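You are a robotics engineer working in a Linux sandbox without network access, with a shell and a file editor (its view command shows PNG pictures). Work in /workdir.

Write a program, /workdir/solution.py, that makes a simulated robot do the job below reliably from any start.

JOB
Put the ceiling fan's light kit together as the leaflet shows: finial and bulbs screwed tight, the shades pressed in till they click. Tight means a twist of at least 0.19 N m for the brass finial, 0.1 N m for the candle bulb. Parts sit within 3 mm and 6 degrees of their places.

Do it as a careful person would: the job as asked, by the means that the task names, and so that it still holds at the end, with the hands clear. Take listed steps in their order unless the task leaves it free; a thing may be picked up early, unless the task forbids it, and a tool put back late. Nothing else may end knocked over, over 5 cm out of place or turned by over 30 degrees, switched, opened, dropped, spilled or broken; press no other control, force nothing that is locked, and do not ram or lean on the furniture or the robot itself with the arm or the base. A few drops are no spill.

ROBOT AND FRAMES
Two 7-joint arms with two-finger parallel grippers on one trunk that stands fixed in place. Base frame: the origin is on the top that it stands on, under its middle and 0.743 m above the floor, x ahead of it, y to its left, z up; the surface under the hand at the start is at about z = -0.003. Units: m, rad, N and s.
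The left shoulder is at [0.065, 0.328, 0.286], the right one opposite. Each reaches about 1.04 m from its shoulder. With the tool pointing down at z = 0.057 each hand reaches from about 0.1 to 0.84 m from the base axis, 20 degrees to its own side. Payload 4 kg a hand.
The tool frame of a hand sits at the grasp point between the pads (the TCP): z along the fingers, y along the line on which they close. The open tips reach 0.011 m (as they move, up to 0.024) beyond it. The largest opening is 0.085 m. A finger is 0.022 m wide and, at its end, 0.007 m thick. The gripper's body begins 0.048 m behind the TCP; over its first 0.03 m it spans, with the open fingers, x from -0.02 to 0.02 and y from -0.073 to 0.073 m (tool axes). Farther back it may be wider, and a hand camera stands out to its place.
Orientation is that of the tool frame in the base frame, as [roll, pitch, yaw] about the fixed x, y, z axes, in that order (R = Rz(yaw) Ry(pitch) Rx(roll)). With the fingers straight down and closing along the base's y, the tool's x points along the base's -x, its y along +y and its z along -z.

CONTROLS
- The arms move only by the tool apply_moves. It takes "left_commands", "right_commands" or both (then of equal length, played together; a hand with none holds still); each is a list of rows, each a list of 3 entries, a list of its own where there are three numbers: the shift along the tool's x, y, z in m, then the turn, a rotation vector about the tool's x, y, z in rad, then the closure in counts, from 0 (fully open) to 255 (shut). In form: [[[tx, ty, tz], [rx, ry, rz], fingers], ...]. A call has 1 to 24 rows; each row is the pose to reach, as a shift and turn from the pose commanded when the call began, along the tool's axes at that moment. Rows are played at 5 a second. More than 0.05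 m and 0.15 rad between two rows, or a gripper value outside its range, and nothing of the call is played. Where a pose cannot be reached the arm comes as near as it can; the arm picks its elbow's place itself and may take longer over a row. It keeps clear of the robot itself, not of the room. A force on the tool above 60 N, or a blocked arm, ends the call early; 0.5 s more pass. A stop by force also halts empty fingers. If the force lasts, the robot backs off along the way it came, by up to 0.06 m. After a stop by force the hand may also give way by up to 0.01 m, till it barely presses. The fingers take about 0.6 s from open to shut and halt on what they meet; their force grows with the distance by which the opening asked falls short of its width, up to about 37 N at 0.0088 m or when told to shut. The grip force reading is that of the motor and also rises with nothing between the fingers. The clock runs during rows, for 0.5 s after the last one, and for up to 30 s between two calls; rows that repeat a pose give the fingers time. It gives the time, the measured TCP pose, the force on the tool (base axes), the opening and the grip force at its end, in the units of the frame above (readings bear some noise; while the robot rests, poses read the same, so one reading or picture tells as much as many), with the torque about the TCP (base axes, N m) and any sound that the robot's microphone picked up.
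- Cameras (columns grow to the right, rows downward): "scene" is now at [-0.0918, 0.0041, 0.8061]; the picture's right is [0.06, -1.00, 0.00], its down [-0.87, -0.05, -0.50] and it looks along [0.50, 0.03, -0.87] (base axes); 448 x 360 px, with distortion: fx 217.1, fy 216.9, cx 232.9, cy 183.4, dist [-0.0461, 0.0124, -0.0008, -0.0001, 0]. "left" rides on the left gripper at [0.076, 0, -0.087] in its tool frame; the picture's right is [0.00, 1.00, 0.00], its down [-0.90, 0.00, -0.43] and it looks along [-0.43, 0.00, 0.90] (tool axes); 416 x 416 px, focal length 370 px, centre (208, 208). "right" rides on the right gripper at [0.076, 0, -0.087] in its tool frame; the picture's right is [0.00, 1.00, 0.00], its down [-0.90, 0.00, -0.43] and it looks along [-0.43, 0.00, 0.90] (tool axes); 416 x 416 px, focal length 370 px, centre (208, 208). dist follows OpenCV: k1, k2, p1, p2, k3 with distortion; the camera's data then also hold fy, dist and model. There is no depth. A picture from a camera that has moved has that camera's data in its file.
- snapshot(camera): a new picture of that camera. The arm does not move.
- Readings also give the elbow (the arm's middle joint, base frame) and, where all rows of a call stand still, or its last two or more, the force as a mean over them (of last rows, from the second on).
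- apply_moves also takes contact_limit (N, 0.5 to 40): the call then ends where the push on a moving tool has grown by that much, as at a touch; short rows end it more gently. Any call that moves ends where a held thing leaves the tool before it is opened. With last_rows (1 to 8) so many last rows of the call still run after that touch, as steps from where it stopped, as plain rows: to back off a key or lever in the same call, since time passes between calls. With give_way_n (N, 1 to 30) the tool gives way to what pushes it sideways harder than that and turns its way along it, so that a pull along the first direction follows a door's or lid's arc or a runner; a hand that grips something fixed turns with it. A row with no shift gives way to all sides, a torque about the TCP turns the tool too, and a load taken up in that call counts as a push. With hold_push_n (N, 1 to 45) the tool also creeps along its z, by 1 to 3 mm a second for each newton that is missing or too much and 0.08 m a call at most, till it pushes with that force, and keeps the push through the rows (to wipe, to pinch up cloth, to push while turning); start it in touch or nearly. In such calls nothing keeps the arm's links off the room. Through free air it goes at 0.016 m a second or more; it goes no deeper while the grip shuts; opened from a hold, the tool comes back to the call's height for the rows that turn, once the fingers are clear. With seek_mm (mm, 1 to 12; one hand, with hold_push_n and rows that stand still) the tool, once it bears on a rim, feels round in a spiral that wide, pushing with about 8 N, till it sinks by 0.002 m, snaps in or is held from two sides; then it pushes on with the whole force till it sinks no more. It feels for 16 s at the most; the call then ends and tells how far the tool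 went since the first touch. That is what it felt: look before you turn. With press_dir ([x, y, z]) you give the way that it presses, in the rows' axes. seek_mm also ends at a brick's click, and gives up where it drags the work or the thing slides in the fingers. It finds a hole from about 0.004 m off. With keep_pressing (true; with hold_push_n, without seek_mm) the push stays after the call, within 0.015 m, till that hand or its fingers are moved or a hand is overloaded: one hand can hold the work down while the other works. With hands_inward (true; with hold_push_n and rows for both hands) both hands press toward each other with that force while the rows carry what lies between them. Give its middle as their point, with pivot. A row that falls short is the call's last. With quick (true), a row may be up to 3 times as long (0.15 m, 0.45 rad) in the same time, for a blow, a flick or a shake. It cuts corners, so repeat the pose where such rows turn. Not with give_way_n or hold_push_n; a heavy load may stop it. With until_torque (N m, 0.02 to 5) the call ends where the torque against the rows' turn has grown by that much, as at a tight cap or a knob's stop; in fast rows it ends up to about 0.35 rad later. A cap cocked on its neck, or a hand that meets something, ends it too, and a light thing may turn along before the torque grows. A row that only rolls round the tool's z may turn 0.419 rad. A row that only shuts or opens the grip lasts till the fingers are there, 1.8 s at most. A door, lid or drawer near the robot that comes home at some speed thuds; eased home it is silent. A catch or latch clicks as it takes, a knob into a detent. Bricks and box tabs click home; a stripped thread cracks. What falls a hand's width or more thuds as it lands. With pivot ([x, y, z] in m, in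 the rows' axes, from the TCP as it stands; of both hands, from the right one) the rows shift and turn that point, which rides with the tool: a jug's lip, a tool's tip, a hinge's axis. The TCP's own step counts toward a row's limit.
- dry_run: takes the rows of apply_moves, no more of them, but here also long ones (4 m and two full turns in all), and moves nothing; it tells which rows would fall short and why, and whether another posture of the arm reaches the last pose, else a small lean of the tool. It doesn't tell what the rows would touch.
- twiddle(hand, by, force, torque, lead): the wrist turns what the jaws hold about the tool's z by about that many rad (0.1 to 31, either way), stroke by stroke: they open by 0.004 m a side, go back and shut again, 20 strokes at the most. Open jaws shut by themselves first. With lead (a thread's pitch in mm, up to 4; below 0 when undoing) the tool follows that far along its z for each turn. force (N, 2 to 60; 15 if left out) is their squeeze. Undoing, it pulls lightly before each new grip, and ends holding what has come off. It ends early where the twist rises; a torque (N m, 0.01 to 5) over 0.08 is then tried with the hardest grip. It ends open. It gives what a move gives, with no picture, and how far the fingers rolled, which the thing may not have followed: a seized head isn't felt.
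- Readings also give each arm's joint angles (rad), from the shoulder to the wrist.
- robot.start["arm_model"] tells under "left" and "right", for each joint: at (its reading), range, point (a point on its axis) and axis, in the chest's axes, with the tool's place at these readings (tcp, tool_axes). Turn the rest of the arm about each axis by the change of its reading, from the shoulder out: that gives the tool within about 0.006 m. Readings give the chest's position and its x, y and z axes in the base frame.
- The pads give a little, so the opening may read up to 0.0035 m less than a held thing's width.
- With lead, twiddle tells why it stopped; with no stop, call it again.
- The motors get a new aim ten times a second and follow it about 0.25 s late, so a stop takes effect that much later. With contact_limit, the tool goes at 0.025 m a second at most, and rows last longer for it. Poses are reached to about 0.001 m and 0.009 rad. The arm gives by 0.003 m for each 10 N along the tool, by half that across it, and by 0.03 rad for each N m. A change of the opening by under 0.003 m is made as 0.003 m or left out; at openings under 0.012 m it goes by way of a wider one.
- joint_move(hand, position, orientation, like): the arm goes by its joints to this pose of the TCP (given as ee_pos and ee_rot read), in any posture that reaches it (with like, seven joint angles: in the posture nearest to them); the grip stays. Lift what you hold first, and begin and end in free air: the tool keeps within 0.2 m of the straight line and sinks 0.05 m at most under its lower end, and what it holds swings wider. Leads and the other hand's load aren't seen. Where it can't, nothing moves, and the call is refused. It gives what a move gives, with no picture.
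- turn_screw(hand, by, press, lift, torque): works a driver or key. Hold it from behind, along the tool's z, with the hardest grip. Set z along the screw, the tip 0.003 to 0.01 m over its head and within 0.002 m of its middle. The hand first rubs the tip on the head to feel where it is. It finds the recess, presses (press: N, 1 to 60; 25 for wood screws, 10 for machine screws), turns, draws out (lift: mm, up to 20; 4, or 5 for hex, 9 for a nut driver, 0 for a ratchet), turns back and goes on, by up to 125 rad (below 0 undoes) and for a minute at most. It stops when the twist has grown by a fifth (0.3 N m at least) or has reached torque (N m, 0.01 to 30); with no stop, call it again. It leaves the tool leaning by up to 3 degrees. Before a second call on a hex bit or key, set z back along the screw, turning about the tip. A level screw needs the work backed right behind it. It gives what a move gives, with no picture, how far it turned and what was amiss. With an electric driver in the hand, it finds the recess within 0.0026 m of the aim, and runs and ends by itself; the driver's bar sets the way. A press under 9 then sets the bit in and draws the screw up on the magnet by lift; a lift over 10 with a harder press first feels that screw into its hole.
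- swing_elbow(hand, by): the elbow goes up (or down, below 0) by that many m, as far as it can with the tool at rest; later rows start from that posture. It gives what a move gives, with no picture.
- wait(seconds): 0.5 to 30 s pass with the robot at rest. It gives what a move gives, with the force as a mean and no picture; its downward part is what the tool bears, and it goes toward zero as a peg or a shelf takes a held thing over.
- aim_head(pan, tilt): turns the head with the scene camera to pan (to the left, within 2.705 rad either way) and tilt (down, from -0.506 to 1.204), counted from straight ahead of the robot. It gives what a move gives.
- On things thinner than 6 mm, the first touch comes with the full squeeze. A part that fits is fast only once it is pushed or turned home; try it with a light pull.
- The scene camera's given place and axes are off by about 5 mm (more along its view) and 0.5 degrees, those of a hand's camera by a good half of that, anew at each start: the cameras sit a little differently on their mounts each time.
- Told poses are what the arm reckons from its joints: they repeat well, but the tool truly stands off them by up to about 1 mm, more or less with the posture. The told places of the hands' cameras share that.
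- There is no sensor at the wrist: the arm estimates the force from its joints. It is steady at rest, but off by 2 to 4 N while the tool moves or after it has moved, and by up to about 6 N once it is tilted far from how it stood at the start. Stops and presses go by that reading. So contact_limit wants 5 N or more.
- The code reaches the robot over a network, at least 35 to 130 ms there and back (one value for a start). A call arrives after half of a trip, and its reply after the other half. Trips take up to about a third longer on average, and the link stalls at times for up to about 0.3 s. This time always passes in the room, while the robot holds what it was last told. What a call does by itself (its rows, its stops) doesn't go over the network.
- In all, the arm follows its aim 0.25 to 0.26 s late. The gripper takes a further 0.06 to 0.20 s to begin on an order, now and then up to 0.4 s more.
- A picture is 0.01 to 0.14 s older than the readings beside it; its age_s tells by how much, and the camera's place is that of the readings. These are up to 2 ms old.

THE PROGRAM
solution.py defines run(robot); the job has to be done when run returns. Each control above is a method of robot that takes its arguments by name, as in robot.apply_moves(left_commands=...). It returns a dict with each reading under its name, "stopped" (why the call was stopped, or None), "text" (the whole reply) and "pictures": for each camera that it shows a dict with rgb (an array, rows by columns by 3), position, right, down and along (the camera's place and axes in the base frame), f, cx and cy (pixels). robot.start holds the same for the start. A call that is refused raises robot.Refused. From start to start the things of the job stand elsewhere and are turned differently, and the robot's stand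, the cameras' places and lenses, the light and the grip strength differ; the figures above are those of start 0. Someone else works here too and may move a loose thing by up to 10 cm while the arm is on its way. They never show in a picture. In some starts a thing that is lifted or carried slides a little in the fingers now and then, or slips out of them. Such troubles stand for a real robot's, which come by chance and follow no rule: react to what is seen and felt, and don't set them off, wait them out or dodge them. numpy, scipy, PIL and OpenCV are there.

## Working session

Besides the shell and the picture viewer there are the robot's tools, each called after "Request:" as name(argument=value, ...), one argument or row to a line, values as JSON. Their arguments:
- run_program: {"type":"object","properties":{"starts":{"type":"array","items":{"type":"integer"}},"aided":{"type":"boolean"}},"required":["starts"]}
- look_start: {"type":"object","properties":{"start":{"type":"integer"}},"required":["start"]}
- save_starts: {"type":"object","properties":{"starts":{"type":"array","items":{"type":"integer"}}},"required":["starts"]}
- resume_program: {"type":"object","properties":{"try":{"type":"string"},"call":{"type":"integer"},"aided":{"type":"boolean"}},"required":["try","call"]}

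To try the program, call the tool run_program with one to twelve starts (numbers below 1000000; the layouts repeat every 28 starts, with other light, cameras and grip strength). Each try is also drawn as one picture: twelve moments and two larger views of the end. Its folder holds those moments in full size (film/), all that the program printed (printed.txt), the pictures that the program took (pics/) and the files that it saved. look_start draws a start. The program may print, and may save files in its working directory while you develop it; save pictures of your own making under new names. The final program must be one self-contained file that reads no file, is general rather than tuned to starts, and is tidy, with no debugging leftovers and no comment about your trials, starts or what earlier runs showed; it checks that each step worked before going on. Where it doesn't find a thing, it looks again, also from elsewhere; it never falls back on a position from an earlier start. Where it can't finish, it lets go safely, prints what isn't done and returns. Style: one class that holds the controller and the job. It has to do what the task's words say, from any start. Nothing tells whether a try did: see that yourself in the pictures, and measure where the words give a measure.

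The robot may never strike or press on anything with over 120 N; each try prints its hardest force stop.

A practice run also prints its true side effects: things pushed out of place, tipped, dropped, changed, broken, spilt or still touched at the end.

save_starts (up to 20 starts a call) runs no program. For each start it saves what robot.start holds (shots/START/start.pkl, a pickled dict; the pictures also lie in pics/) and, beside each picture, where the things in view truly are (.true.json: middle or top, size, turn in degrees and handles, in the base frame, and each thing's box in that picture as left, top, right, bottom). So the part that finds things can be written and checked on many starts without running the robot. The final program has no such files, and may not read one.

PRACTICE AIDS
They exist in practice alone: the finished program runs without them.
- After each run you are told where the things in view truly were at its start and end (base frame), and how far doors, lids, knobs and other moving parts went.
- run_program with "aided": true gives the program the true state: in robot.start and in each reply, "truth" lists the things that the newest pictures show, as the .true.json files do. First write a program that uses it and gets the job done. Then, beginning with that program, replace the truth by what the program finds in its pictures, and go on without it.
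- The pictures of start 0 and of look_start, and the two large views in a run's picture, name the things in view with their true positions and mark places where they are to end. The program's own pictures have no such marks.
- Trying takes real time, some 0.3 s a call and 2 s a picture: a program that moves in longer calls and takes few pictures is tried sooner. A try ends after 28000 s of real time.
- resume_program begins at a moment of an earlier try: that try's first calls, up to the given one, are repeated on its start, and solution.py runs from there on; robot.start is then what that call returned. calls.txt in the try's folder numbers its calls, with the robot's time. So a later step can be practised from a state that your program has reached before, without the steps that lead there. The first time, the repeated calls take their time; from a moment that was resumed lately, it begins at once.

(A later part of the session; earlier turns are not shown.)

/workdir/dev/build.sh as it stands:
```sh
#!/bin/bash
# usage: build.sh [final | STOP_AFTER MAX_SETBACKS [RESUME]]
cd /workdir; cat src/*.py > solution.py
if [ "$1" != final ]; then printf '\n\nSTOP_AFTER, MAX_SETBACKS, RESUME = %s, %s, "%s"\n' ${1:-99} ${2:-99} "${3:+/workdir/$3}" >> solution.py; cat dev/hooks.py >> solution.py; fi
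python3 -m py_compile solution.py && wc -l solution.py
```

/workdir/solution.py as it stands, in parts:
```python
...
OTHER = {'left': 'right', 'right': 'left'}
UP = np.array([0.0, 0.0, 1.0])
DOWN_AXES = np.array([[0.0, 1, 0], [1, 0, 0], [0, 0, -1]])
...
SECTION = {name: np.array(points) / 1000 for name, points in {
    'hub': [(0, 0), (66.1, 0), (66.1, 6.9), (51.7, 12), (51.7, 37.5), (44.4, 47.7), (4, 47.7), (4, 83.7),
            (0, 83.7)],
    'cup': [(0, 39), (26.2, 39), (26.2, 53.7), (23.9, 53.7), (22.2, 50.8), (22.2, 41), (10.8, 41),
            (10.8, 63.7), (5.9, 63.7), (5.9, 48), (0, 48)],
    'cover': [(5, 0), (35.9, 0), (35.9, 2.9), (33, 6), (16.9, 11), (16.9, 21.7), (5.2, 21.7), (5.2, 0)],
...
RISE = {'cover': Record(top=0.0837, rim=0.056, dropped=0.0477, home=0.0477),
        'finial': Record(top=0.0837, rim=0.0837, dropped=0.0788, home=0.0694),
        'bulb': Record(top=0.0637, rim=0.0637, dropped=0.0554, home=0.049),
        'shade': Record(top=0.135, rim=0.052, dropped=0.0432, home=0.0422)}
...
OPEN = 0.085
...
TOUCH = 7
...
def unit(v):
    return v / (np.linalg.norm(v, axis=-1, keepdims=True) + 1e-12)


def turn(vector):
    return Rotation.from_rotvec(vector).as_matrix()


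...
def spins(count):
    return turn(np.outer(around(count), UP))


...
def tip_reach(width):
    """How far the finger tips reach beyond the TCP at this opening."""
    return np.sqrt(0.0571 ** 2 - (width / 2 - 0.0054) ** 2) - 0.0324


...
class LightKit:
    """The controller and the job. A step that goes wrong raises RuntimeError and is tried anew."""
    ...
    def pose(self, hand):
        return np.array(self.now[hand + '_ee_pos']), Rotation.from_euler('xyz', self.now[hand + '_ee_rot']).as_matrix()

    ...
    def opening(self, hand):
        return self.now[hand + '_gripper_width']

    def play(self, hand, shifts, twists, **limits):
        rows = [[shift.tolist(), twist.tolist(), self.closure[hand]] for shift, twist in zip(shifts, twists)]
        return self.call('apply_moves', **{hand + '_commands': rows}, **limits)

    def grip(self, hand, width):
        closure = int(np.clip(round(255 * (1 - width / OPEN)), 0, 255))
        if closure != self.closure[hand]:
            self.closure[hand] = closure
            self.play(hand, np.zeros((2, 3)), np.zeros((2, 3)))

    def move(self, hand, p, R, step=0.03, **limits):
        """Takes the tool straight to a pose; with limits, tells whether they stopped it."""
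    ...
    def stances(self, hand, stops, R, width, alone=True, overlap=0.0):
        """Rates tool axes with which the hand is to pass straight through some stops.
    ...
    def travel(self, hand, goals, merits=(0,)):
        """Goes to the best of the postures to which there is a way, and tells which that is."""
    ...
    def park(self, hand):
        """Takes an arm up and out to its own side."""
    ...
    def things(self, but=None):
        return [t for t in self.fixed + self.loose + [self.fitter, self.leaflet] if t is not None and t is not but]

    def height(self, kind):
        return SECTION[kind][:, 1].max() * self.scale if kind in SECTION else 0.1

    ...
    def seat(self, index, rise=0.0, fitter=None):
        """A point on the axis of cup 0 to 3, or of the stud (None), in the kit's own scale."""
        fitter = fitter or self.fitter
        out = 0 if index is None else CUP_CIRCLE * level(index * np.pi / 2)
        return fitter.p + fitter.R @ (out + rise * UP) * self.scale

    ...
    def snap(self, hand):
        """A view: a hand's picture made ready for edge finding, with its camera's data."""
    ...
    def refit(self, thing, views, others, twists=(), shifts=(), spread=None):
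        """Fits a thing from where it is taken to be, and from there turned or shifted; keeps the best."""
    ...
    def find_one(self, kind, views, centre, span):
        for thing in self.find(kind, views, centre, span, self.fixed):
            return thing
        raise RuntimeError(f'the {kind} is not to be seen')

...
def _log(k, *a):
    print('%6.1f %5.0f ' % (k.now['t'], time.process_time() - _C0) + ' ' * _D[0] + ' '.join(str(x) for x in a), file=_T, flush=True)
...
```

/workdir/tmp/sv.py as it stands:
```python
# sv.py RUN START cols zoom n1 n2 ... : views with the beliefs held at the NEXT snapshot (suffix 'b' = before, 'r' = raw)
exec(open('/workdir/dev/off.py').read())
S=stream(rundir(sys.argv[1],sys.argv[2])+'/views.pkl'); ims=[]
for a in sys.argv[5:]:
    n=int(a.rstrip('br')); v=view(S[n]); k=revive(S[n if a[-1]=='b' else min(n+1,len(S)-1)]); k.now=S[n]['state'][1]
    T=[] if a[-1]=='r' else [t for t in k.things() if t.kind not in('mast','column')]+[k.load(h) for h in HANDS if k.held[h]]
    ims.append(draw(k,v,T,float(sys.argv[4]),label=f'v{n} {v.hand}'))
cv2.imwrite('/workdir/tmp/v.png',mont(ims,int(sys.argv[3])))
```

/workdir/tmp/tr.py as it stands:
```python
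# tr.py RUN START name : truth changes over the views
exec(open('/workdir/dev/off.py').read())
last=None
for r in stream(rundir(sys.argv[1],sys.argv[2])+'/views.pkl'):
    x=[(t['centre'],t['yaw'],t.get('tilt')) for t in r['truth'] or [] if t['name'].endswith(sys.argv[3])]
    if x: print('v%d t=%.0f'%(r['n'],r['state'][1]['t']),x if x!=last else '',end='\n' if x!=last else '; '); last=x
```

```bash
cd /workdir && grep -v '#[0-9]* joint\|plan \|refit <shade.*\] True$' runs/029_start0/trace.txt | cut -c1-210 | sed -n '1,32p'; echo ...;  grep -v '#[0-9]* joint\|plan ' runs/029_start0/trace.txt | cut -c1-190 | tail -62
```

```text
1321.2     1 STEP at call 500 scale 0.935 table -0.0019
1321.2     1 >fetch shade
1328.1     3  snap left v0 [ 0.655 -0.054  0.199] [ 0.22  0.66 -0.72]
1335.1     3  snap left v1 [0.656 0.238 0.2  ] [ 0.21 -0.67 -0.71]
1337.7     4  #507 apply l [0.6873, 0.1418, 0.142]  F[1.5, 0.3, -0.5] M-0.07 w0.02 rows2  
1342.0     4  snap left v2 [0.735 0.194 0.224] [-0.27 -0.41 -0.87]
1343.2     4  #510 apply l [0.6808, 0.1317, 0.11]  F[0.7, 0.1, -0.8] M0.04 w0.02 rows2  
1343.2     4     off [-0.8 -0.5 -0.6]
1345.0     4  #511 apply l [0.6852, 0.1263, 0.0816]  F[0.1, -0.3, 0.5] M0.19 w0.02 rows6  
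1346.4     4  #512 apply l [0.6859, 0.1261, 0.0825]  F[0.9, -0.3, 1.4] M0.13 w0.0048 rows2  
1348.0     4  #513 apply l [0.6858, 0.1263, 0.1427]  F[0.6, -0.3, -2.5] M-0.15 w0.0048 rows5  
1348.0     4 fetch shade -> left
1348.0     4 >set_in left
1362.3     5  #518 apply r [0.4588, -0.1636, 0.2576]  F[0.3, -2.1, -2.9] M0.02 w0.0852 rows2  
1362.3     5  snap right v3 [ 0.512 -0.24   0.326] [-0.22  0.66 -0.72]
1362.3     5  refit <fitter [0.4308 0.0113 0.0485] [0.74 0.67 0.  ] 0.68 err[  0.2   0.7 -11.5]> [v3] True
1363.3     5  #520 apply l [0.5295, 0.0887, 0.2179]  F[0.6, -0.4, -1.4] M0.08 w0.0048 rows1  
1365.9     6  snap right v4 [ 0.566 -0.141  0.295] [-0.26  0.81 -0.52]
1378.8     9  snap right v5 [0.305 0.01  0.22 ] [ 0.91  0.29 -0.3 ]
1378.8     9  snap left v6 [0.587 0.034 0.303] [-0.41  0.25 -0.88]
1378.8     9  refit <fitter [0.4302 0.0125 0.0483] [0.74 0.67 0.  ] 0.68 err[  0.8  -0.5 -11.3]> [v4 v5 v6] True
1378.8    10  measure_load left [v4 v5 v6] -> <shade [0.4968 0.0695 0.1786] [-0. -0.  1.] 0.70 err[ 0.2 -0.5 -0.6]>
1381.3    10  #528 apply l [0.5284, 0.0902, 0.2105]  F[1.3, -1.3, -0.6] M-0.01 w0.0048 rows1  
1382.0    10  #529 apply l [0.5282, 0.0909, 0.2076]  F[0.4, -1.7, -1.2] M0.03 w0.0048 rows1  
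1382.0    10     off [-0.4  0.2  0.7]
1385.6    10  #530 apply l [0.5283, 0.0902, 0.1323]  F[0.5, -0.6, -1.8] M0.09 w0.0048 rows15  
1385.6    10     off [-0.3 -0.4 -0.7]
1387.3    10  #531 apply l [0.5289, 0.0909, 0.117]  F[0.2, -1.1, 1.4] M-0.09 w0.0048 rows6  
1387.3    10     off [0.3 0.3 1.6]
1387.3    10  has_dropped <shade [0.4961 0.0714 0.0778] [0.   0.01 1.  ] 0.00 err[  0.9  -2.4 100.2]> 0 -> True
1387.3    10  snap right v7 [0.305 0.01  0.22 ] [ 0.91  0.29 -0.3 ]
1387.3    10  refit <fitter [0.4295 0.0129 0.0486] [0.74 0.67 0.  ] 0.73 err[  1.5  -0.9 -11.6]> [v7] True
...
1496.3    14  refit <fitter [0.4299 0.0142 0.0482] [0.73 0.69 0.  ] 0.59 err[  1.1   0.8 -11.2]> [v15 v16] True
1509.9    15  snap left v17 [0.442 0.233 0.25 ] [ 0.21 -0.66 -0.72]
1521.4    15  snap left v18 [ 0.441 -0.086  0.251] [ 0.22  0.66 -0.72]
1525.6    16  refit <fitter [0.4305 0.0144 0.0482] [0.73 0.69 0.  ] 0.61 err[  0.5   0.6 -11.2]> [v17 v18] True
1525.6    16  gauge <shade [0.4946 0.0748 0.0769] [0.   0.01 1.  ] 0.74 err[ 0.4  1.2 -0.9]> 0 [v17 v18] -> True
1525.6    16  has_dropped <shade [0.4946 0.0748 0.0769] [0.   0.01 1.  ] 0.74 err[ 0.4  1.2 -0.9]> 0 -> True
1525.6    16 STEP at call 595 scale 0.935 table -0.0019
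1525.6    16 >press shade 0
1531.1    16  #597 apply l [0.4937, 0.0734, 0.1933]  F[0.9, 0.0, 0.0] M0.0 w0.0712 rows2  
1531.1    16  snap left v19 [0.441 0.017 0.281] [ 0.29  0.31 -0.9 ]
1531.1    16  refit <fitter [0.4303 0.0149 0.0481] [0.73 0.69 0.  ] 0.65 err[  0.7   0.1 -11.1]> [v19] True
1532.4    16  #599 apply l [0.4946, 0.0751, 0.1449]  F[-0.9, -1.5, -0.5] M0.04 w0.0712 rows2  
1533.9    16  #600 apply l [0.4945, 0.0754, 0.1318]  F[0.1, -1.5, 2.1] M0.01 w0.0712 rows5  
1534.9    16  #601 apply l [0.4947, 0.0752, 0.1316]  F[-0.9, -0.9, 6.3] M0.01 w0.0716 rows2  
1536.4    16  #602 apply l [0.4952, 0.0751, 0.1326]  F[-0.6, -0.3, 11.0] M-0.02 w0.0684 rows2  
1537.4    16  #603 apply l [0.4951, 0.0752, 0.1323]  F[-4.0, 0.4, 16.5] M0.03 w0.0692 rows2  
1538.3    16  #604 apply l [0.4953, 0.075, 0.1321]  F[-4.7, 0.9, 19.8] M0.01 w0.07 rows2  
1539.3    16  #605 apply l [0.4952, 0.0748, 0.132]  F[-4.0, 1.3, 23.2] M-0.01 w0.07 rows2  
1541.1    16  #606 apply l [0.4961, 0.0742, 0.1315]  F[-4.4, 1.0, 26.1] M-0.17 w0.072 rows2  
1542.1    16  #607 apply l [0.4966, 0.0744, 0.1314]  F[-6.1, 3.1, 30.5] M-0.18 w0.072 rows2  
1543.0    16  #608 apply l [0.4966, 0.0744, 0.1314]  F[-5.8, 3.3, 33.6] M-0.21 w0.072 rows2  
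1544.0    16  #609 apply l [0.4973, 0.0749, 0.1314]  F[-5.9, 4.2, 36.7] M-0.26 w0.072 rows2  
1545.0    16  #610 apply l [0.4979, 0.0754, 0.1309]  F[-4.8, 4.8, 41.2] M-0.29 w0.0724 rows2  
1545.9    16  #611 apply l [0.4984, 0.0753, 0.1305]  F[-4.8, 6.0, 45.0] M-0.24 w0.0728 rows2  
1547.0    16  #612 apply l [0.4924, 0.076, 0.142]  F[0.7, -1.5, -0.1] M-0.05 w0.0712 rows6 stopped in row 3 (left hand): the held thing left the tool; the commanded pose is now the measured 
1547.0    16  !move RuntimeError('the left arm was stopped: stopped in row 3 (left hand): the held thing left the tool; the commanded pose is now the measured one')
1547.0    16  !press RuntimeError('the left arm was stopped: stopped in row 3 (left hand): the held thing left the tool; the commanded pose is now the measured one')
1547.0    16 >take_stock
1547.0    16  >withdraw
1547.0    16   >let_go left 0.0712
1548.0    16    #613 apply l [0.4924, 0.076, 0.1418]  F[0.3, -1.1, -0.6] M-0.05 w0.0712 rows2  
1549.4    16    #614 apply l [0.4921, 0.077, 0.2021]  F[0.9, -0.4, -0.5] M-0.08 w0.0712 rows4  
1556.9    16  #617 apply l [0.4311, 0.1342, 0.3723]  F[0.8, -0.2, -0.3] M-0.01 w0.0852 rows2  
1556.9    16  snap left v20 [0.431 0.133 0.489] [-0.   -0.27 -0.96]
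1564.2    17  snap left v21 [ 0.298 -0.167  0.445] [ 0.29  0.4  -0.87]
1564.2    17  refit <fitter [0.4303 0.0144 0.0486] [0.73 0.68 0.  ] 0.59 err[  0.7   0.6 -11.6]> [v20 v21] True
1574.5    17  snap right v22 [ 0.661 -0.045  0.202] [-0.69  0.5  -0.52]
1583.2    17  snap right v23 [0.334 0.024 0.25 ] [ 0.66  0.22 -0.72]
1587.7    18  refit <fitter [0.4304 0.0153 0.0481] [0.73 0.68 0.  ] 0.70 err[  0.6  -0.3 -11.1]> [v22 v23] True
1587.7    18  gauge <shade [0.4952 0.0753 0.0768] [0. 0. 1.] 0.79 err[ 0.8 -0.3 -0.8]> 0 [v22 v23] -> True
1587.7    18  has_dropped <shade [0.4952 0.0753 0.0768] [0. 0. 1.] 0.79 err[ 0.8 -0.3 -0.8]> 0 -> True
1587.7    18 STEP at call 630 scale 0.935 table -0.0019
1587.7    18 >press shade 0
1594.0    18  #632 apply l [0.4942, 0.0737, 0.1927]  F[0.3, -0.3, -0.2] M0.26 w0.0712 rows2  
1594.0    18  snap left v24 [0.555 0.122 0.28 ] [-0.34 -0.27 -0.9 ]
1594.0    19  refit <fitter [0.4306 0.0144 0.0479] [0.73 0.68 0.  ] 0.65 err[  0.4   0.6 -10.9]> [v24] True
1595.4    19  #634 apply l [0.495, 0.0746, 0.1449]  F[0.3, 0.2, -0.3] M0.1 w0.0712 rows2  
1596.9    19  #635 apply l [0.4954, 0.0744, 0.1319]  F[0.1, 0.4, 0.7] M0.08 w0.0712 rows5  
1596.9    19     off [ 0.4 -0.   1. ]
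1597.9    19  #636 apply l [0.4955, 0.0743, 0.1317]  F[-0.8, 0.7, 4.8] M0.09 w0.0716 rows2  
1599.3    19  #637 apply l [0.4953, 0.0744, 0.1327]  F[-2.4, 1.8, 10.2] M0.13 w0.0688 rows2  
1600.3    19  #638 apply l [0.4957, 0.074, 0.1324]  F[-2.5, 1.4, 14.7] M0.06 w0.07 rows2  
1601.3    19  #639 apply l [0.4961, 0.0735, 0.1321]  F[-3.2, 2.7, 18.7] M0.04 w0.0704 rows2  
1602.2    19  #640 apply l [0.4962, 0.0733, 0.1319]  F[-4.0, 3.0, 22.0] M0.04 w0.0708 rows2  
1603.7    19  #641 apply l [0.4976, 0.0724, 0.1291]  F[-2.6, 0.1, 21.2] M0.18 w0.0748 rows2  
1605.0    19  #642 apply l [0.5004, 0.0688, 0.1292]  F[0.0, -0.4, 2.7] M0.11 w0.0688 rows2 stopped in row 2 (left hand): the held thing left the tool; the commanded pose is now the measured 
1606.8    19  #643 apply l [0.5017, 0.067, 0.1288]  F[1.0, -1.3, 3.8] M0.07 w0.0692 rows2  
1607.8    19  #644 apply l [0.5023, 0.0663, 0.1279]  F[1.6, -2.1, 5.4] M0.05 w0.0696 rows2  
1608.7    19  #645 apply l [0.5031, 0.0651, 0.1265]  F[2.7, -3.6, 7.3] M0.08 w0.07 rows2  
1610.5    19  #646 apply l [0.4936, 0.0768, 0.2076]  F[0.3, -1.4, -0.6] M-0.03 w0.0712 rows6  
1610.5    19     off [-1.4  2.4 -5.3]
1610.5    19  !press RuntimeError('the shade did not click')
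```

```bash
cd /workdir && grep -v '#[0-9]* joint\|plan ' runs/029_start0/trace.txt | cut -c1-190 | awk '/>press/{c++} c==1||c==2' | grep '#\|>press\|gauge' | head -50; python3 tmp/tr.py 29 0 shade | cut -c1-250 | tail -12; python3 tmp/sv.py 29 0 3 1.2 6r 7 8r 9r 19r 22r
```

```text
1390.2    11 >press shade 0
1404.3    11  #539 apply l [0.494, 0.0707, 0.1939]  F[0.1, -0.5, 0.2] M0.09 w0.0704 rows2  
1405.6    11  #541 apply l [0.4961, 0.0709, 0.1458]  F[0.6, 0.3, -0.2] M0.04 w0.0704 rows2  
1407.2    11  #542 apply l [0.4969, 0.0715, 0.1335]  F[0.8, -0.6, 3.3] M0.08 w0.0708 rows5  
1408.2    11  #543 apply l [0.497, 0.0707, 0.1333]  F[0.6, -0.2, 7.2] M0.05 w0.0708 rows2  
1409.1    11  #544 apply l [0.4969, 0.071, 0.133]  F[-0.6, -0.2, 10.7] M0.02 w0.0716 rows2  
1410.7    11  #545 apply l [0.4967, 0.0712, 0.1337]  F[-2.7, 1.7, 16.6] M-0.03 w0.0692 rows2  
1411.6    11  #546 apply l [0.4974, 0.0707, 0.1331]  F[-1.9, 0.8, 19.3] M-0.12 w0.0708 rows2  
1413.9    11  #547 apply l [0.4983, 0.0705, 0.1342]  F[-1.3, 2.2, 8.4] M-0.11 w0.062 rows2 stopped in row 2 (left hand): the held thing left the tool; the commanded pose is now the measured 
1414.7    11  #548 apply l [0.4978, 0.0703, 0.1509]  F[0.9, -0.9, -0.2] M0.01 w0.0708 rows6 stopped in row 2 (left hand): the held thing left the tool; the commanded pose is now the measured
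1449.4    12  #558 apply l [0.5033, 0.1733, 0.1587]  F[0.3, -1.4, -0.8] M0.14 w0.0848 rows2  
1460.6    13  gauge <shade [0.4967 0.0701 0.0774] [0. 0. 1.] 0.72 err[ 1.3  0.9 -1.4]> 0 [v12 v13] -> True
1460.6    13 >press shade 0
1466.0    13  #565 apply l [0.4967, 0.0685, 0.1939]  F[0.0, -0.2, -0.7] M0.15 w0.0708 rows2  
1467.3    14  #567 apply l [0.4965, 0.0709, 0.144]  F[-0.8, -0.3, -0.2] M0.09 w0.0708 rows2  
1468.9    14  #568 apply l [0.4972, 0.0699, 0.1322]  F[-0.1, -0.1, 0.7] M0.04 w0.0708 rows5  
1469.8    14  #569 apply l [0.4973, 0.0698, 0.1319]  F[-0.6, 0.3, 3.3] M0.04 w0.0712 rows2  
1470.8    14  #570 apply l [0.4975, 0.0697, 0.1317]  F[-1.8, 0.9, 8.5] M0.04 w0.072 rows2  
1471.7    14  #571 apply l [0.4981, 0.0694, 0.1329]  F[-1.5, 0.2, 12.7] M0.02 w0.0684 rows2  
1472.7    14  #572 apply l [0.4983, 0.0692, 0.1327]  F[-2.1, 0.6, 16.0] M0.02 w0.0688 rows2  
1473.7    14  #573 apply l [0.4986, 0.069, 0.1324]  F[-3.3, 1.3, 21.3] M0.02 w0.0696 rows2  
1475.1    14  #574 apply l [0.4991, 0.0682, 0.1287]  F[0.5, -2.4, 19.7] M0.04 w0.0756 rows2  
1476.1    14  #575 apply l [0.4989, 0.0684, 0.1285]  F[-0.5, -1.7, 23.0] M0.06 w0.076 rows2  
1477.0    14  #576 apply l [0.4989, 0.0685, 0.1284]  F[-3.3, -0.7, 27.0] M0.09 w0.0764 rows2  
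1478.0    14  #577 apply l [0.4991, 0.0688, 0.1279]  F[-4.4, 0.4, 30.5] M0.07 w0.0768 rows2  
1478.9    14  #578 apply l [0.4994, 0.0695, 0.1277]  F[-5.7, 2.1, 35.6] M-0.01 w0.0776 rows2  
1479.9    14  #579 apply l [0.4993, 0.0697, 0.1272]  F[-6.0, 3.5, 38.8] M-0.07 w0.0784 rows2  
1480.8    14  #580 apply l [0.4995, 0.0702, 0.1261]  F[-6.6, 4.4, 41.7] M-0.14 w0.0792 rows2  
1482.1    14  #581 apply l [0.4947, 0.0712, 0.1524]  F[0.1, 0.1, -0.1] M0.04 w0.068 rows6 stopped in row 4 (left hand): the held thing left the tool; the commanded pose is now the measured o
1489.9    14  #584 apply l [0.3934, 0.1258, 0.3725]  F[-0.4, 0.2, -2.3] M0.22 w0.0852 rows2  
1525.6    16  gauge <shade [0.4946 0.0748 0.0769] [0.   0.01 1.  ] 0.74 err[ 0.4  1.2 -0.9]> 0 [v17 v18] -> True
v0 t=1328 [([0.866, 0.186, 0.042], 103.0, 0), ([0.721, 0.211, 0.042], 172.0, 0), ([0.838, 0.039, 0.042], 129.0, 0), ([0.705, 0.094, 0.042], 172.0, 0)]
v1 t=1335 ; v2 t=1342 ; v3 t=1362 [([0.866, 0.186, 0.042], 103.0, 0), ([0.721, 0.211, 0.042], 172.0, 0), ([0.838, 0.039, 0.042], 129.0, 0), ([0.497, 0.068, 0.191], 82.0, 1)]
v4 t=1366 [([0.866, 0.186, 0.042], 103.0, 0), ([0.721, 0.211, 0.042], 172.0, 0), ([0.838, 0.039, 0.042], 129.0, 0), ([0.497, 0.069, 0.178], 82.0, 1)]
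v5 t=1379 [([0.866, 0.186, 0.042], 103.0, 0), ([0.721, 0.211, 0.042], 172.0, 0), ([0.838, 0.039, 0.042], 129.0, 0), ([0.497, 0.069, 0.178], 82.0, 0)]
v6 t=1379 ; v7 t=1387 [([0.866, 0.186, 0.042], 103.0, 0), ([0.721, 0.211, 0.042], 172.0, 0), ([0.838, 0.039, 0.042], 129.0, 0), ([0.497, 0.071, 0.078], 82.0, 0)]
v8 t=1390 ; v9 t=1404 ; v10 t=1430 [([0.866, 0.186, 0.042], 103.0, 0), ([0.721, 0.211, 0.042], 172.0, 0), ([0.838, 0.039, 0.042], 129.0, 0), ([0.498, 0.071, 0.076], 81.0, 0)]
v11 t=1437 ; v12 t=1449 ; v13 t=1456 ; v14 t=1466 ; v15 t=1490 [([0.866, 0.186, 0.042], 103.0, 0), ([0.721, 0.211, 0.042], 172.0, 0), ([0.838, 0.039, 0.042], 129.0, 0), ([0.495, 0.076, 0.076], 83.0, 0)]
v16 t=1496 ; v17 t=1510 ; v18 t=1521 ; v19 t=1531 ; v20 t=1557 [([0.866, 0.186, 0.042], 103.0, 0), ([0.721, 0.211, 0.042], 172.0, 0), ([0.838, 0.039, 0.042], 129.0, 0), ([0.496, 0.075, 0.076], 83.0, 0)]
v21 t=1564 ; v22 t=1574 ; v23 t=1583 ; v24 t=1594 ; 
```

View /workdir/tmp/v.png

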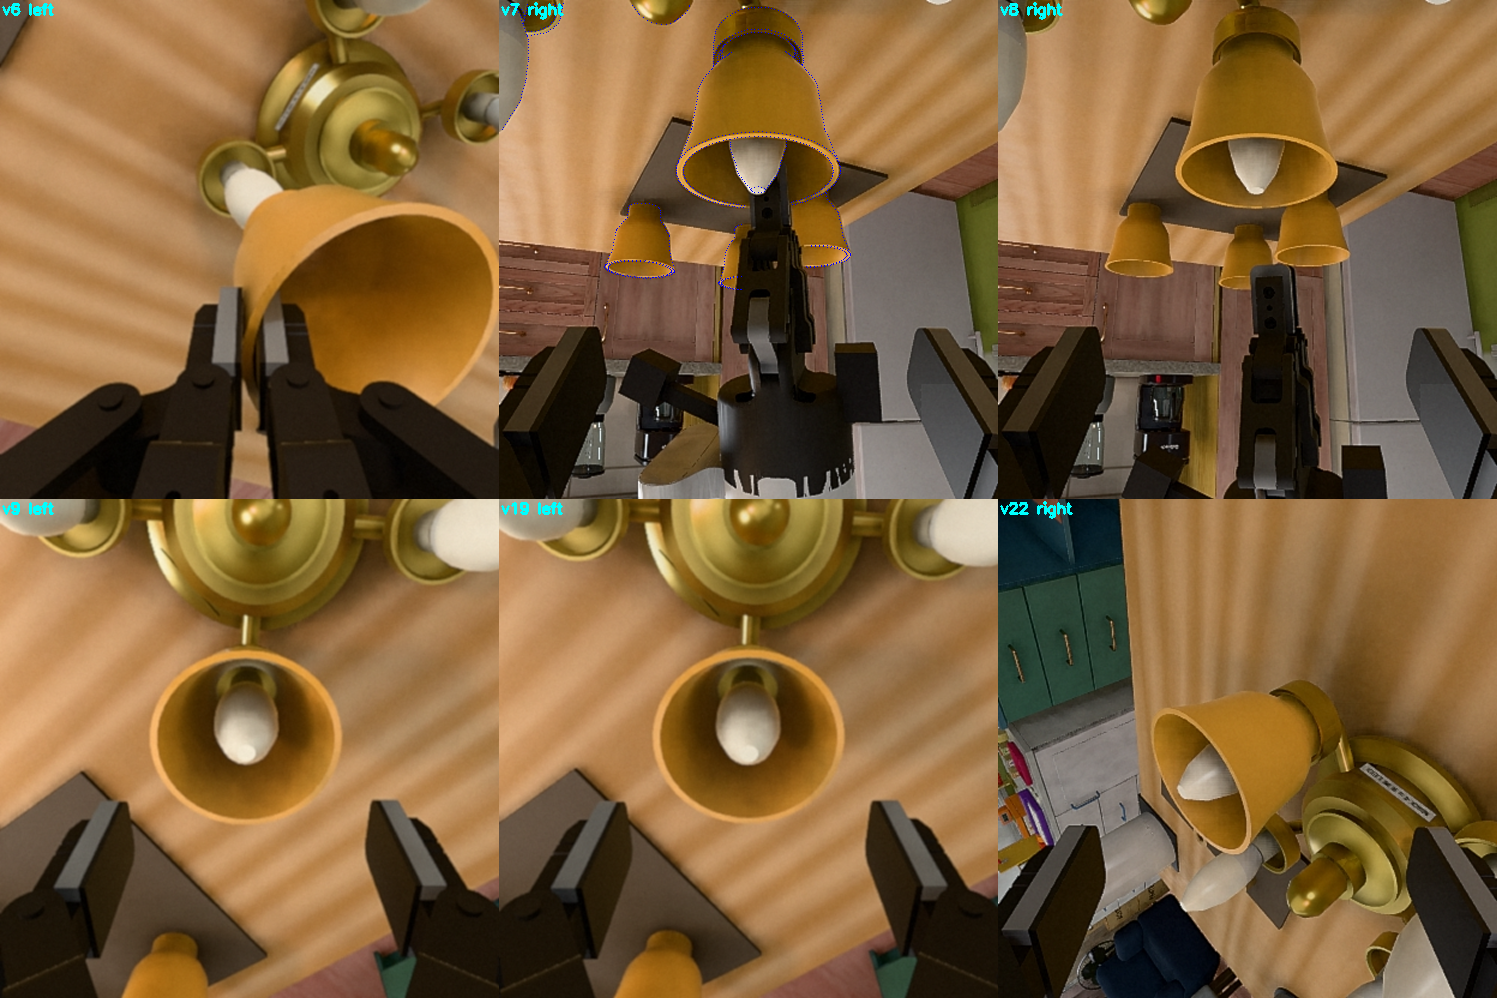

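```bash
cd /workdir && grep -n 'snap$\|click\|thud' runs/029_start0/trace.txt | cut -c1-300; grep STEP runs/029_start0/trace.txt; sed -n '498,503p' runs/029_start0/calls.txt; grep ' 1390.2 s' runs/029_start0/calls.txt; ls runs/029_start0
```

```text
79:1413.9    11  #547 apply l [0.4983, 0.0705, 0.1342]  F[-1.3, 2.2, 8.4] M-0.11 w0.062 rows2 stopped in row 2 (left hand): the held thing left the tool; the commanded pose is now the measured one snap
217:1610.5    19  !press RuntimeError('the shade did not click')
1321.2     1 STEP at call 500 scale 0.935 table -0.0019
1390.2    11 STEP at call 535 scale 0.935 table -0.0019
1460.6    13 STEP at call 563 scale 0.935 table -0.0019
1525.6    16 STEP at call 595 scale 0.935 table -0.0019
1587.7    18 STEP at call 630 scale 0.935 table -0.0019
498 1321.2 s joint_move
499 1321.2 s snapshot
500 1327.1 s joint_move
501 1328.1 s joint_move
502 1328.1 s snapshot
503 1329.3 s joint_move
533 1390.2 s apply_moves
534 1390.2 s snapshot
calls.txt
film
film.png
pics
printed.txt
solution.py
state500.pkl
state535.pkl
state563.pkl
state595.pkl
state630.pkl
trace.txt
views.pkl
```

```bash
cd /workdir && cat > dev/x1.py <<'EOF'
def _press(k, kind, index):
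    width = min(SECTION[kind][:, 0].max() * 2 * k.scale - 0.0105, OPEN)
    for hand, lean, mode in (('left',55,'step'),('left',75,'step'),('left',0,'step'),('left',0,'one'),('left',0,'hold'),('left',35,'step'),('right',55,'step'),('right',55,'hold')):
        _log(k,'EXP',hand,lean,mode)
        R=np.vstack([spins(36) @ turn([np.radians(lean),0,0]) @ turn(side*UP) @ DOWN_AXES for side in (0,np.pi)])
        def tcp(R):
            corner=np.column_stack([-0.011*np.sign(R[:,2,0])*(lean>0),np.zeros(len(R)),np.full(len(R),tip_reach(width))])
            return k.seat(index,RISE[kind].dropped)+k.height(kind)*UP-np.einsum('nij,nj->ni',R,corner)
        p=tcp(R)
        q,merit=k.stances(hand,[p+0.05*UP,p],R,width,overlap=0.01)
        out=unit((p[0]-k.arms[hand].base)*[1,1,0])
        k.park(OTHER[hand])
        i=k.travel(hand,q,merit-8*np.abs(R[...,1]@out))
        k.grip(hand,width); k.refit(k.fitter,[k.snap(hand)],k.things())
        p,R=tcp(R)[i],R[i]; _log(k,'R',R[:,2],R[:,1]@out)
        k.move(hand,p+0.012*UP,R); idle=k.now[hand+'_ft_force'][2]
        k.move(hand,p-0.002*UP,R,step=0.003,contact_limit=TOUCH)
        down=-UP@R
        if mode=='step':
            for _ in range(9):
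                if k.now[hand+'_ft_force'][2]-idle>38 or k.pose(hand)[0][2]<p[2]-0.008: break
                k.play(hand,np.outer([0.002,0.004],down),np.zeros((2,3)))
        elif mode=='one': k.play(hand,np.outer(np.linspace(0.002,0.022,12),down),np.zeros((12,3)))
        else: k.play(hand,np.zeros((8,3)),np.zeros((8,3)),hold_push_n=40,press_dir=down.tolist())
        k.snap(hand)
        for _ in range(3):
            if not k.move(hand,p+0.05*UP,R,step=0.015,until_torque=5): break
    raise SystemExit
LightKit.press=_press
EOF
dev/build.sh 99 0 runs/029_start0/state535.pkl; cat dev/x1.py >> solution.py
```

```text
1350 solution.py
```

Request:
resume_program(
  try="029_start0",
  call=534,
  aided=true,
)

```text
start 0: the program ran to its end; ended at 1509 s after 81 calls; force stops 0; side effects: none; picture: runs/030_start0/film.png
truly, at the start (base frame, m): fan light fitter middle [0.435, 0.011, 0.037], turned 92.0 degrees; brass centre cover middle [0.293, 0.255, 0.013], turned 175.0 degrees; brass finial middle [0.177, 0.276, 0.013], turned -175.0 degrees; candle bulb middle [0.205, 0.163, 0.017], turned 116.0 degrees; candle bulb middle [0.247, 0.034, 0.012], turned -147.0 degrees; candle bulb middle [0.22, 0.2, 0.044], turned 175.0 degrees; candle bulb middle [0.248, 0.125, 0.017], turned -142.0 degrees; amber tulip shade middle [0.866, 0.186, 0.042], turned 103.0 degrees; amber tulip shade middle [0.721, 0.211, 0.042], turned 172.0 degrees; amber tulip shade middle [0.838, 0.039, 0.042], turned 129.0 degrees; amber tulip shade middle [0.705, 0.094, 0.042], turned 172.0 degrees; fan light leaflet middle [0.412, -0.238, 0.13], turned 175.0 degrees; bulb board middle [0.252, 0.183, 0.008], turned 175.0 degrees
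truly, at the end (base frame, m): fan light fitter middle [0.438, 0.024, 0.037], turned 93.0 degrees; brass centre cover middle [0.437, 0.023, 0.053], turned 146.0 degrees; brass finial middle [0.438, 0.024, 0.08], turned -119.0 degrees; candle bulb middle [0.379, -0.042, 0.084], turned 151.0 degrees; candle bulb middle [0.504, -0.035, 0.084], turned 9.0 degrees; candle bulb middle [0.497, 0.09, 0.084], turned -100.0 degrees; candle bulb middle [0.372, 0.083, 0.084], turned 165.0 degrees; amber tulip shade middle [0.866, 0.186, 0.042], turned 103.0 degrees; amber tulip shade middle [0.721, 0.211, 0.042], turned 172.0 degrees; amber tulip shade middle [0.838, 0.039, 0.042], turned 129.0 degrees; amber tulip shade middle [0.497, 0.09, 0.076], turned 88.0 degrees; bulb board middle [0.252, 0.183, 0.008], turned 175.0 degrees; fan light leaflet middle [0.412, -0.238, 0.13], turned 175.0 degrees; shade board middle [0.772, 0.144, 0.0], turned 172.0 degrees
truly, parts that move: keep carton short first flap turns from 0 (shut) to 190 (open) degrees: 182.5 at the start, 182.5 to 182.5 on the way, 182.5 at the end; keep carton long front flap turns from 0 (shut) to 190 (open) degrees: 132.6 at the start, 132.6 to 132.6 on the way, 132.6 at the end
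stopped early
t 1508.6 cpu 3 calls 616 pics 16 undone ['shade', 'shade', 'shade', 'shade']
```

```bash
cd /workdir && grep 'EXP\|apply\|refit\| R \|!' runs/030_start0/trace.txt | sed 's/stopped in row.*hand): //; s/; the commanded pose.*one//; s/; the commanded.*//' | cut -c14-150
```

```text
EXP left 55 step
#540 apply l [0.4919, 0.0771, 0.1858]  F[1.0, 0.0, -0.2] M-0.08 w0.0704 rows2  
refit <fitter [0.4307 0.0123 0.0489] [0.75 0.66 0.  ] 0.66 err[  0.3  -0.3 -11.9]> [v0] True
R [ 0.4096 -0.7094 -0.5736] 0.47906783892770266
#542 apply l [0.4931, 0.0767, 0.1478]  F[1.2, -0.7, -2.3] M-0.1 w0.0704 rows2  
#543 apply l [0.4936, 0.076, 0.1356]  F[1.3, 0.9, 1.5] M-0.01 w0.0704 rows5  
#544 apply l [0.494, 0.0756, 0.1353]  F[-0.3, 2.1, 8.9] M-0.03 w0.0708 rows2  
#545 apply l [0.4942, 0.0749, 0.1347]  F[0.2, 1.5, 15.7] M-0.03 w0.0716 rows2  
#546 apply l [0.4942, 0.0755, 0.134]  F[-2.0, 3.9, 21.7] M-0.11 w0.07 rows2  snap
#547 apply l [0.4942, 0.0756, 0.1338]  F[-2.6, 4.5, 29.5] M-0.12 w0.07 rows2  
#548 apply l [0.4944, 0.0756, 0.1337]  F[-3.9, 5.9, 37.3] M-0.37 w0.0704 rows2  
#550 apply l [0.4936, 0.0761, 0.1437]  F[0.0, 0.7, -1.5] M-0.04 w0.072 rows4 the held thing left the tool 
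#551 apply l [0.4938, 0.0764, 0.1866]  F[1.1, 0.4, -1.6] M-0.04 w0.072 rows3  
EXP left 75 step
refit <fitter [0.4307 0.0123 0.0483] [0.75 0.66 0.  ] 0.68 err[  0.3   0.7 -11.3]> [v2] True
R [ 0.483  -0.8365 -0.2588] 0.4702186916110786
#554 apply l [0.4899, 0.0813, 0.1429]  F[1.7, 0.1, -2.3] M-0.1 w0.072 rows2  
#555 apply l [0.4913, 0.0816, 0.1311]  F[1.0, 0.6, 0.2] M-0.13 w0.0724 rows5  
#556 apply l [0.4917, 0.0812, 0.1309]  F[0.7, 2.6, 6.4] M-0.08 w0.0708 rows2  
#557 apply l [0.4917, 0.0811, 0.1307]  F[-0.5, 4.5, 14.7] M-0.09 w0.0712 rows2  
#558 apply l [0.4919, 0.0811, 0.1304]  F[-0.7, 4.0, 19.9] M-0.03 w0.0712 rows2  
#559 apply l [0.4921, 0.0811, 0.1302]  F[-2.0, 5.2, 26.7] M-0.02 w0.072 rows2  
#560 apply l [0.4937, 0.0779, 0.1292]  F[1.2, 2.9, 32.5] M0.03 w0.0808 rows2  
#561 apply l [0.4921, 0.0799, 0.1298]  F[-3.1, 5.3, 42.4] M-0.09 w0.0732 rows2  
#563 apply l [0.4925, 0.0794, 0.1302]  F[0.8, -0.4, 1.5] M-0.11 w0.0712 rows4 the held thing left the tool 
#564 apply l [0.4906, 0.081, 0.1818]  F[1.8, 0.0, -2.8] M-0.32 w0.0708 rows4  
EXP left 0 step
refit <fitter [0.4299 0.0128 0.0481] [0.76 0.65 0.  ] 0.69 err[  1.1   0.2 -11.1]> [v4] True
R [ 0.  0. -1.] 0.012815059472286327
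#568 apply l [0.4962, 0.0711, 0.1456]  F[0.8, -0.3, -0.2] M0.04 w0.0708 rows2  
#569 apply l [0.4965, 0.0698, 0.132]  F[0.3, -1.0, 2.4] M0.06 w0.0708 rows5  
#570 apply l [0.4963, 0.0695, 0.1315]  F[-1.8, 0.2, 9.6] M0.07 w0.0716 rows2  
#571 apply l [0.4961, 0.069, 0.1324]  F[-4.9, 0.8, 18.3] M-0.06 w0.0688 rows2  
#572 apply l [0.4961, 0.0687, 0.132]  F[-6.3, 2.1, 23.3] M-0.06 w0.07 rows2  
#573 apply l [0.4959, 0.0675, 0.1187]  F[1.0, -0.5, 4.1] M0.06 w0.0736 rows2 the held thing left the tool 
#575 apply l [0.4963, 0.0701, 0.1828]  F[0.5, -1.8, -0.3] M-0.01 w0.0708 rows5  
EXP left 0 one
refit <fitter [0.4299 0.0128 0.0481] [0.76 0.65 0.  ] 0.69 err[ 11.1  11.2 -11.1]> [v6] False
R [ 0.  0. -1.] 0.013097533133570441
#578 apply l [0.4957, 0.0708, 0.1453]  F[0.3, -1.6, 0.3] M0.01 w0.0708 rows2  
#579 apply l [0.4966, 0.0695, 0.1318]  F[1.0, -0.6, -0.4] M0.09 w0.0708 rows5  
#580 apply l [0.497, 0.0698, 0.1091]  F[0.3, -1.0, -0.5] M-0.03 w0.0708 rows12  
#582 apply l [0.4959, 0.0702, 0.1844]  F[0.9, 0.2, -0.9] M0.01 w0.0708 rows5  
EXP left 0 hold
refit <fitter [0.4299 0.0128 0.0481] [0.76 0.65 0.  ] 0.69 err[ 11.1  11.2 -11.1]> [v8] False
R [ 0.  0. -1.] 0.013097533133570441
#585 apply l [0.4957, 0.0709, 0.1451]  F[0.5, -0.7, 0.2] M0.09 w0.0708 rows2  
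#586 apply l [0.4975, 0.0697, 0.1316]  F[0.5, -1.1, -0.2] M0.13 w0.0708 rows5  
#587 apply l [0.497, 0.0675, 0.0891]  F[-4.3, -2.0, 10.5] M0.15 w0.0712 rows8  
#589 apply l [0.4983, 0.0729, 0.178]  F[0.9, 0.1, -0.9] M-0.01 w0.0708 rows7  
EXP left 35 step
refit <fitter [0.4299 0.0128 0.0481] [0.76 0.65 0.  ] 0.69 err[ 11.1  12.2 -11.1]> [v10] False
R [ 0.2868 -0.4967 -0.8192] 0.4881776081059619
#592 apply l [0.4966, 0.0711, 0.1489]  F[0.1, 0.0, -1.5] M0.13 w0.0708 rows2  
#593 apply l [0.4962, 0.0708, 0.1343]  F[0.3, 0.2, -0.5] M-0.05 w0.0708 rows5  
#594 apply l [0.4965, 0.0708, 0.1304]  F[0.9, -0.6, -0.1] M-0.05 w0.0708 rows2  
#595 apply l [0.4966, 0.0707, 0.1268]  F[0.6, -0.3, -0.3] M-0.05 w0.0708 rows2  
#597 apply l [0.4964, 0.0703, 0.1859]  F[1.5, 0.0, -0.4] M-0.09 w0.0708 rows4  
EXP right 55 step
#601 apply r [0.49, 0.0667, 0.1854]  F[-1.1, -4.9, -3.5] M0.03 w0.0712 rows2  
refit <fitter [0.4299 0.0128 0.0481] [0.76 0.65 0.  ] 0.69 err[ 11.1  12.2 -11.1]> [v12] False
R [ 0.6275  0.5265 -0.5736] -0.03523429796778944
#603 apply r [0.4912, 0.066, 0.1467]  F[1.1, -3.2, -3.4] M0.17 w0.0712 rows2  
#604 apply r [0.4918, 0.0661, 0.1338]  F[0.1, -3.6, -1.4] M0.09 w0.0712 rows5  
#605 apply r [0.4917, 0.0662, 0.1326]  F[-0.9, -4.5, 2.3] M0.11 w0.0716 rows2  
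#606 apply r [0.492, 0.0666, 0.1313]  F[-1.1, -4.7, 5.2] M0.29 w0.072 rows2  
#607 apply r [0.4948, 0.066, 0.1268]  F[3.6, -3.9, 4.0] M0.01 w0.0716 rows2  
#609 apply r [0.4876, 0.0665, 0.1802]  F[-1.1, -2.5, -2.9] M-0.29 w0.0712 rows4  
EXP right 55 hold
refit <fitter [0.4299 0.0128 0.0481] [0.76 0.65 0.  ] 0.69 err[ 11.1  12.2 -11.1]> [v14] False
R [ 0.6275  0.5265 -0.5736] -0.03523429796778944
#612 apply r [0.4917, 0.0652, 0.1467]  F[-0.5, -4.6, -3.1] M0.02 w0.0712 rows2  
#613 apply r [0.4914, 0.0663, 0.134]  F[-0.7, -2.8, -2.1] M-0.18 w0.0712 rows5  
#614 apply r [0.4974, 0.0747, 0.1222]  F[0.2, -2.5, 33.7] M0.13 w0.074 rows8  
#616 apply r [0.4853, 0.0632, 0.1555]  F[-2.2, -2.8, -3.4] M-0.01 w0.0712 rows5  
```

```bash
cd /workdir && cat > dev/x1.py <<'EOF'
def _press(k, kind, index):
    for hand, lean, dw, dy in [(h,l,dw,dy) for h,l in (('right',55),('right',40),('left',55)) for dw in (0.0105,0.0135,0.0075) for dy in (0.0015,-0.0015)]:
        width = min(SECTION[kind][:, 0].max() * 2 * k.scale - dw, OPEN)
        R=np.vstack([spins(36) @ turn([np.radians(lean),0,0]) @ turn(side*UP) @ DOWN_AXES for side in (0,np.pi)])
        def tcp(R):
            corner=np.column_stack([-0.011*np.sign(R[:,2,0])*(lean>0),np.full(len(R),dy),np.full(len(R),tip_reach(width))])
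            return k.seat(index,RISE[kind].dropped)+k.height(kind)*UP-np.einsum('nij,nj->ni',R,corner)
        p=tcp(R)
        q,merit=k.stances(hand,[p+0.05*UP,p],R,width,overlap=0.01)
        out=unit((p[0]-k.arms[hand].base)*[1,1,0])
        k.park(OTHER[hand])
        i=k.travel(hand,q,merit-8*np.abs(R[...,1]@out))
        k.grip(hand,OPEN); k.grip(hand,width); v=k.snap(hand)
        if not k.refit(k.fitter,[v],k.things()): k.fitter=k.find_one('fitter',[v],k.fitter.p,0.05)
        p,R=tcp(R)[i],R[i]
        k.move(hand,p+0.012*UP,R); idle=np.array(k.now[hand+'_ft_force'])
        k.move(hand,p-0.002*UP,R,step=0.003,contact_limit=TOUCH)
        down=-UP@R; o=[]
        for _ in range(9):
            if k.now[hand+'_ft_force'][2]-idle[2]>34 or k.pose(hand)[0][2]<p[2]-0.008: break
            k.play(hand,np.outer([0.002,0.004],down),np.zeros((2,3))); e=(k.pose(hand)[0]-p)*1e3
            o.append('%.0fN w%.1f y%.1f z%.1f%s'%(k.now[hand+'_ft_force'][2]-idle[2],(k.opening(hand)-width)*1e3,e@R[:,1],e[2],' '+k.now['heard'] if k.now.get('heard') else ''))
        _log(k,'EXP',hand[0],lean,dw,dy,'rad%.1f'%(R[:,1]@unit(k.seat(index)-k.fitter.p)),' | '.join(o))
        for _ in range(3):
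            if not k.move(hand,p+0.05*UP,R,step=0.015,until_torque=5): break
    raise SystemExit
LightKit.press=_press
EOF
dev/build.sh 99 0 runs/029_start0/state535.pkl; cat dev/x1.py >> solution.py
```

```text
1350 solution.py
```

Request:
resume_program(
  try="029_start0",
  call=534,
  aided=true,
)

```text
start 0: the program ran to its end; ended at 1455 s after 53 calls; force stops 0; side effects: none; picture: runs/031_start0/film.png
truly, at the start (base frame, m): fan light fitter middle [0.435, 0.011, 0.037], turned 92.0 degrees; brass centre cover middle [0.293, 0.255, 0.013], turned 175.0 degrees; brass finial middle [0.177, 0.276, 0.013], turned -175.0 degrees; candle bulb middle [0.205, 0.163, 0.017], turned 116.0 degrees; candle bulb middle [0.247, 0.034, 0.012], turned -147.0 degrees; candle bulb middle [0.22, 0.2, 0.044], turned 175.0 degrees; candle bulb middle [0.248, 0.125, 0.017], turned -142.0 degrees; amber tulip shade middle [0.866, 0.186, 0.042], turned 103.0 degrees; amber tulip shade middle [0.721, 0.211, 0.042], turned 172.0 degrees; amber tulip shade middle [0.838, 0.039, 0.042], turned 129.0 degrees; amber tulip shade middle [0.705, 0.094, 0.042], turned 172.0 degrees; fan light leaflet middle [0.412, -0.238, 0.13], turned 175.0 degrees; bulb board middle [0.252, 0.183, 0.008], turned 175.0 degrees
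truly, at the end (base frame, m): fan light fitter middle [0.417, 0.0, 0.037], turned 76.0 degrees; brass centre cover middle [0.416, 0.0, 0.053], turned 129.0 degrees; brass finial middle [0.417, 0.0, 0.08], turned -136.0 degrees; candle bulb middle [0.341, -0.046, 0.084], turned 134.0 degrees; candle bulb middle [0.463, -0.075, 0.084], turned -8.0 degrees; candle bulb middle [0.493, 0.046, 0.084], turned -117.0 degrees; candle bulb middle [0.371, 0.076, 0.084], turned 148.0 degrees; amber tulip shade middle [0.866, 0.186, 0.042], turned 103.0 degrees; amber tulip shade middle [0.721, 0.211, 0.042], turned 172.0 degrees; amber tulip shade middle [0.838, 0.039, 0.042], turned 129.0 degrees; amber tulip shade middle [0.493, 0.046, 0.076], turned 71.0 degrees; bulb board middle [0.252, 0.183, 0.008], turned 175.0 degrees; fan light leaflet middle [0.412, -0.238, 0.13], turned 175.0 degrees; shade board middle [0.772, 0.144, 0.0], turned 172.0 degrees
Setback: the fitter is not to be seen.
stopped early
t 1454.6 cpu 3 calls 588 pics 4 undone ['shade', 'shade', 'shade', 'shade']
```

```bash
cd /workdir && grep 'EXP\|!' runs/031_start0/trace.txt | cut -c18-250
```

```text
r 55 0.0105 0.0015 rad-0.0 6N w0.9 y0.2 z-1.3 | 11N w-2.3 y-0.7 z-1.3 | 16N w-2.3 y-1.0 z-2.4 | 20N w-2.3 y-0.7 z-2.7 | 23N w-2.3 y-0.6 z-4.3 snap | 26N w-2.3 y-0.9 z-5.2 | 30N w-2.3 y-0.9 z-6.1 | 33N w-2.3 y-0.6 z-6.9 | 36N w-2.3 y-
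r 55 0.0105 -0.0015 rad-0.0 4N w0.5 y0.4 z-2.0 | 12N w-1.5 y1.0 z-1.8 | 12N w1.3 y3.1 z-3.7 | 16N w2.9 y2.8 z-4.6 | 2N w-1.5 y4.4 z-3.9 | 8N w-0.7 y6.2 z-4.5 | 12N w-0.3 y7.6 z-5.3 | 15N w0.5 y8.9 z-6.1 | 19N w2.9 y9.7 z-7.6
r 55 0.0135 0.0015 rad-0.0 7N w1.1 y-0.3 z-2.0 | 9N w0.7 y-2.1 z-2.8 | 15N w1.5 y-3.4 z-3.6 | 18N w1.9 y-4.2 z-4.4 | 25N w2.7 y-5.7 z-5.2 | 26N w3.1 y-7.2 z-6.2 | 30N w3.9 y-8.6 z-6.9 | 33N w4.3 y-9.6 z-7.8 | 33N w4.3 y-9.2 z-9.4
```

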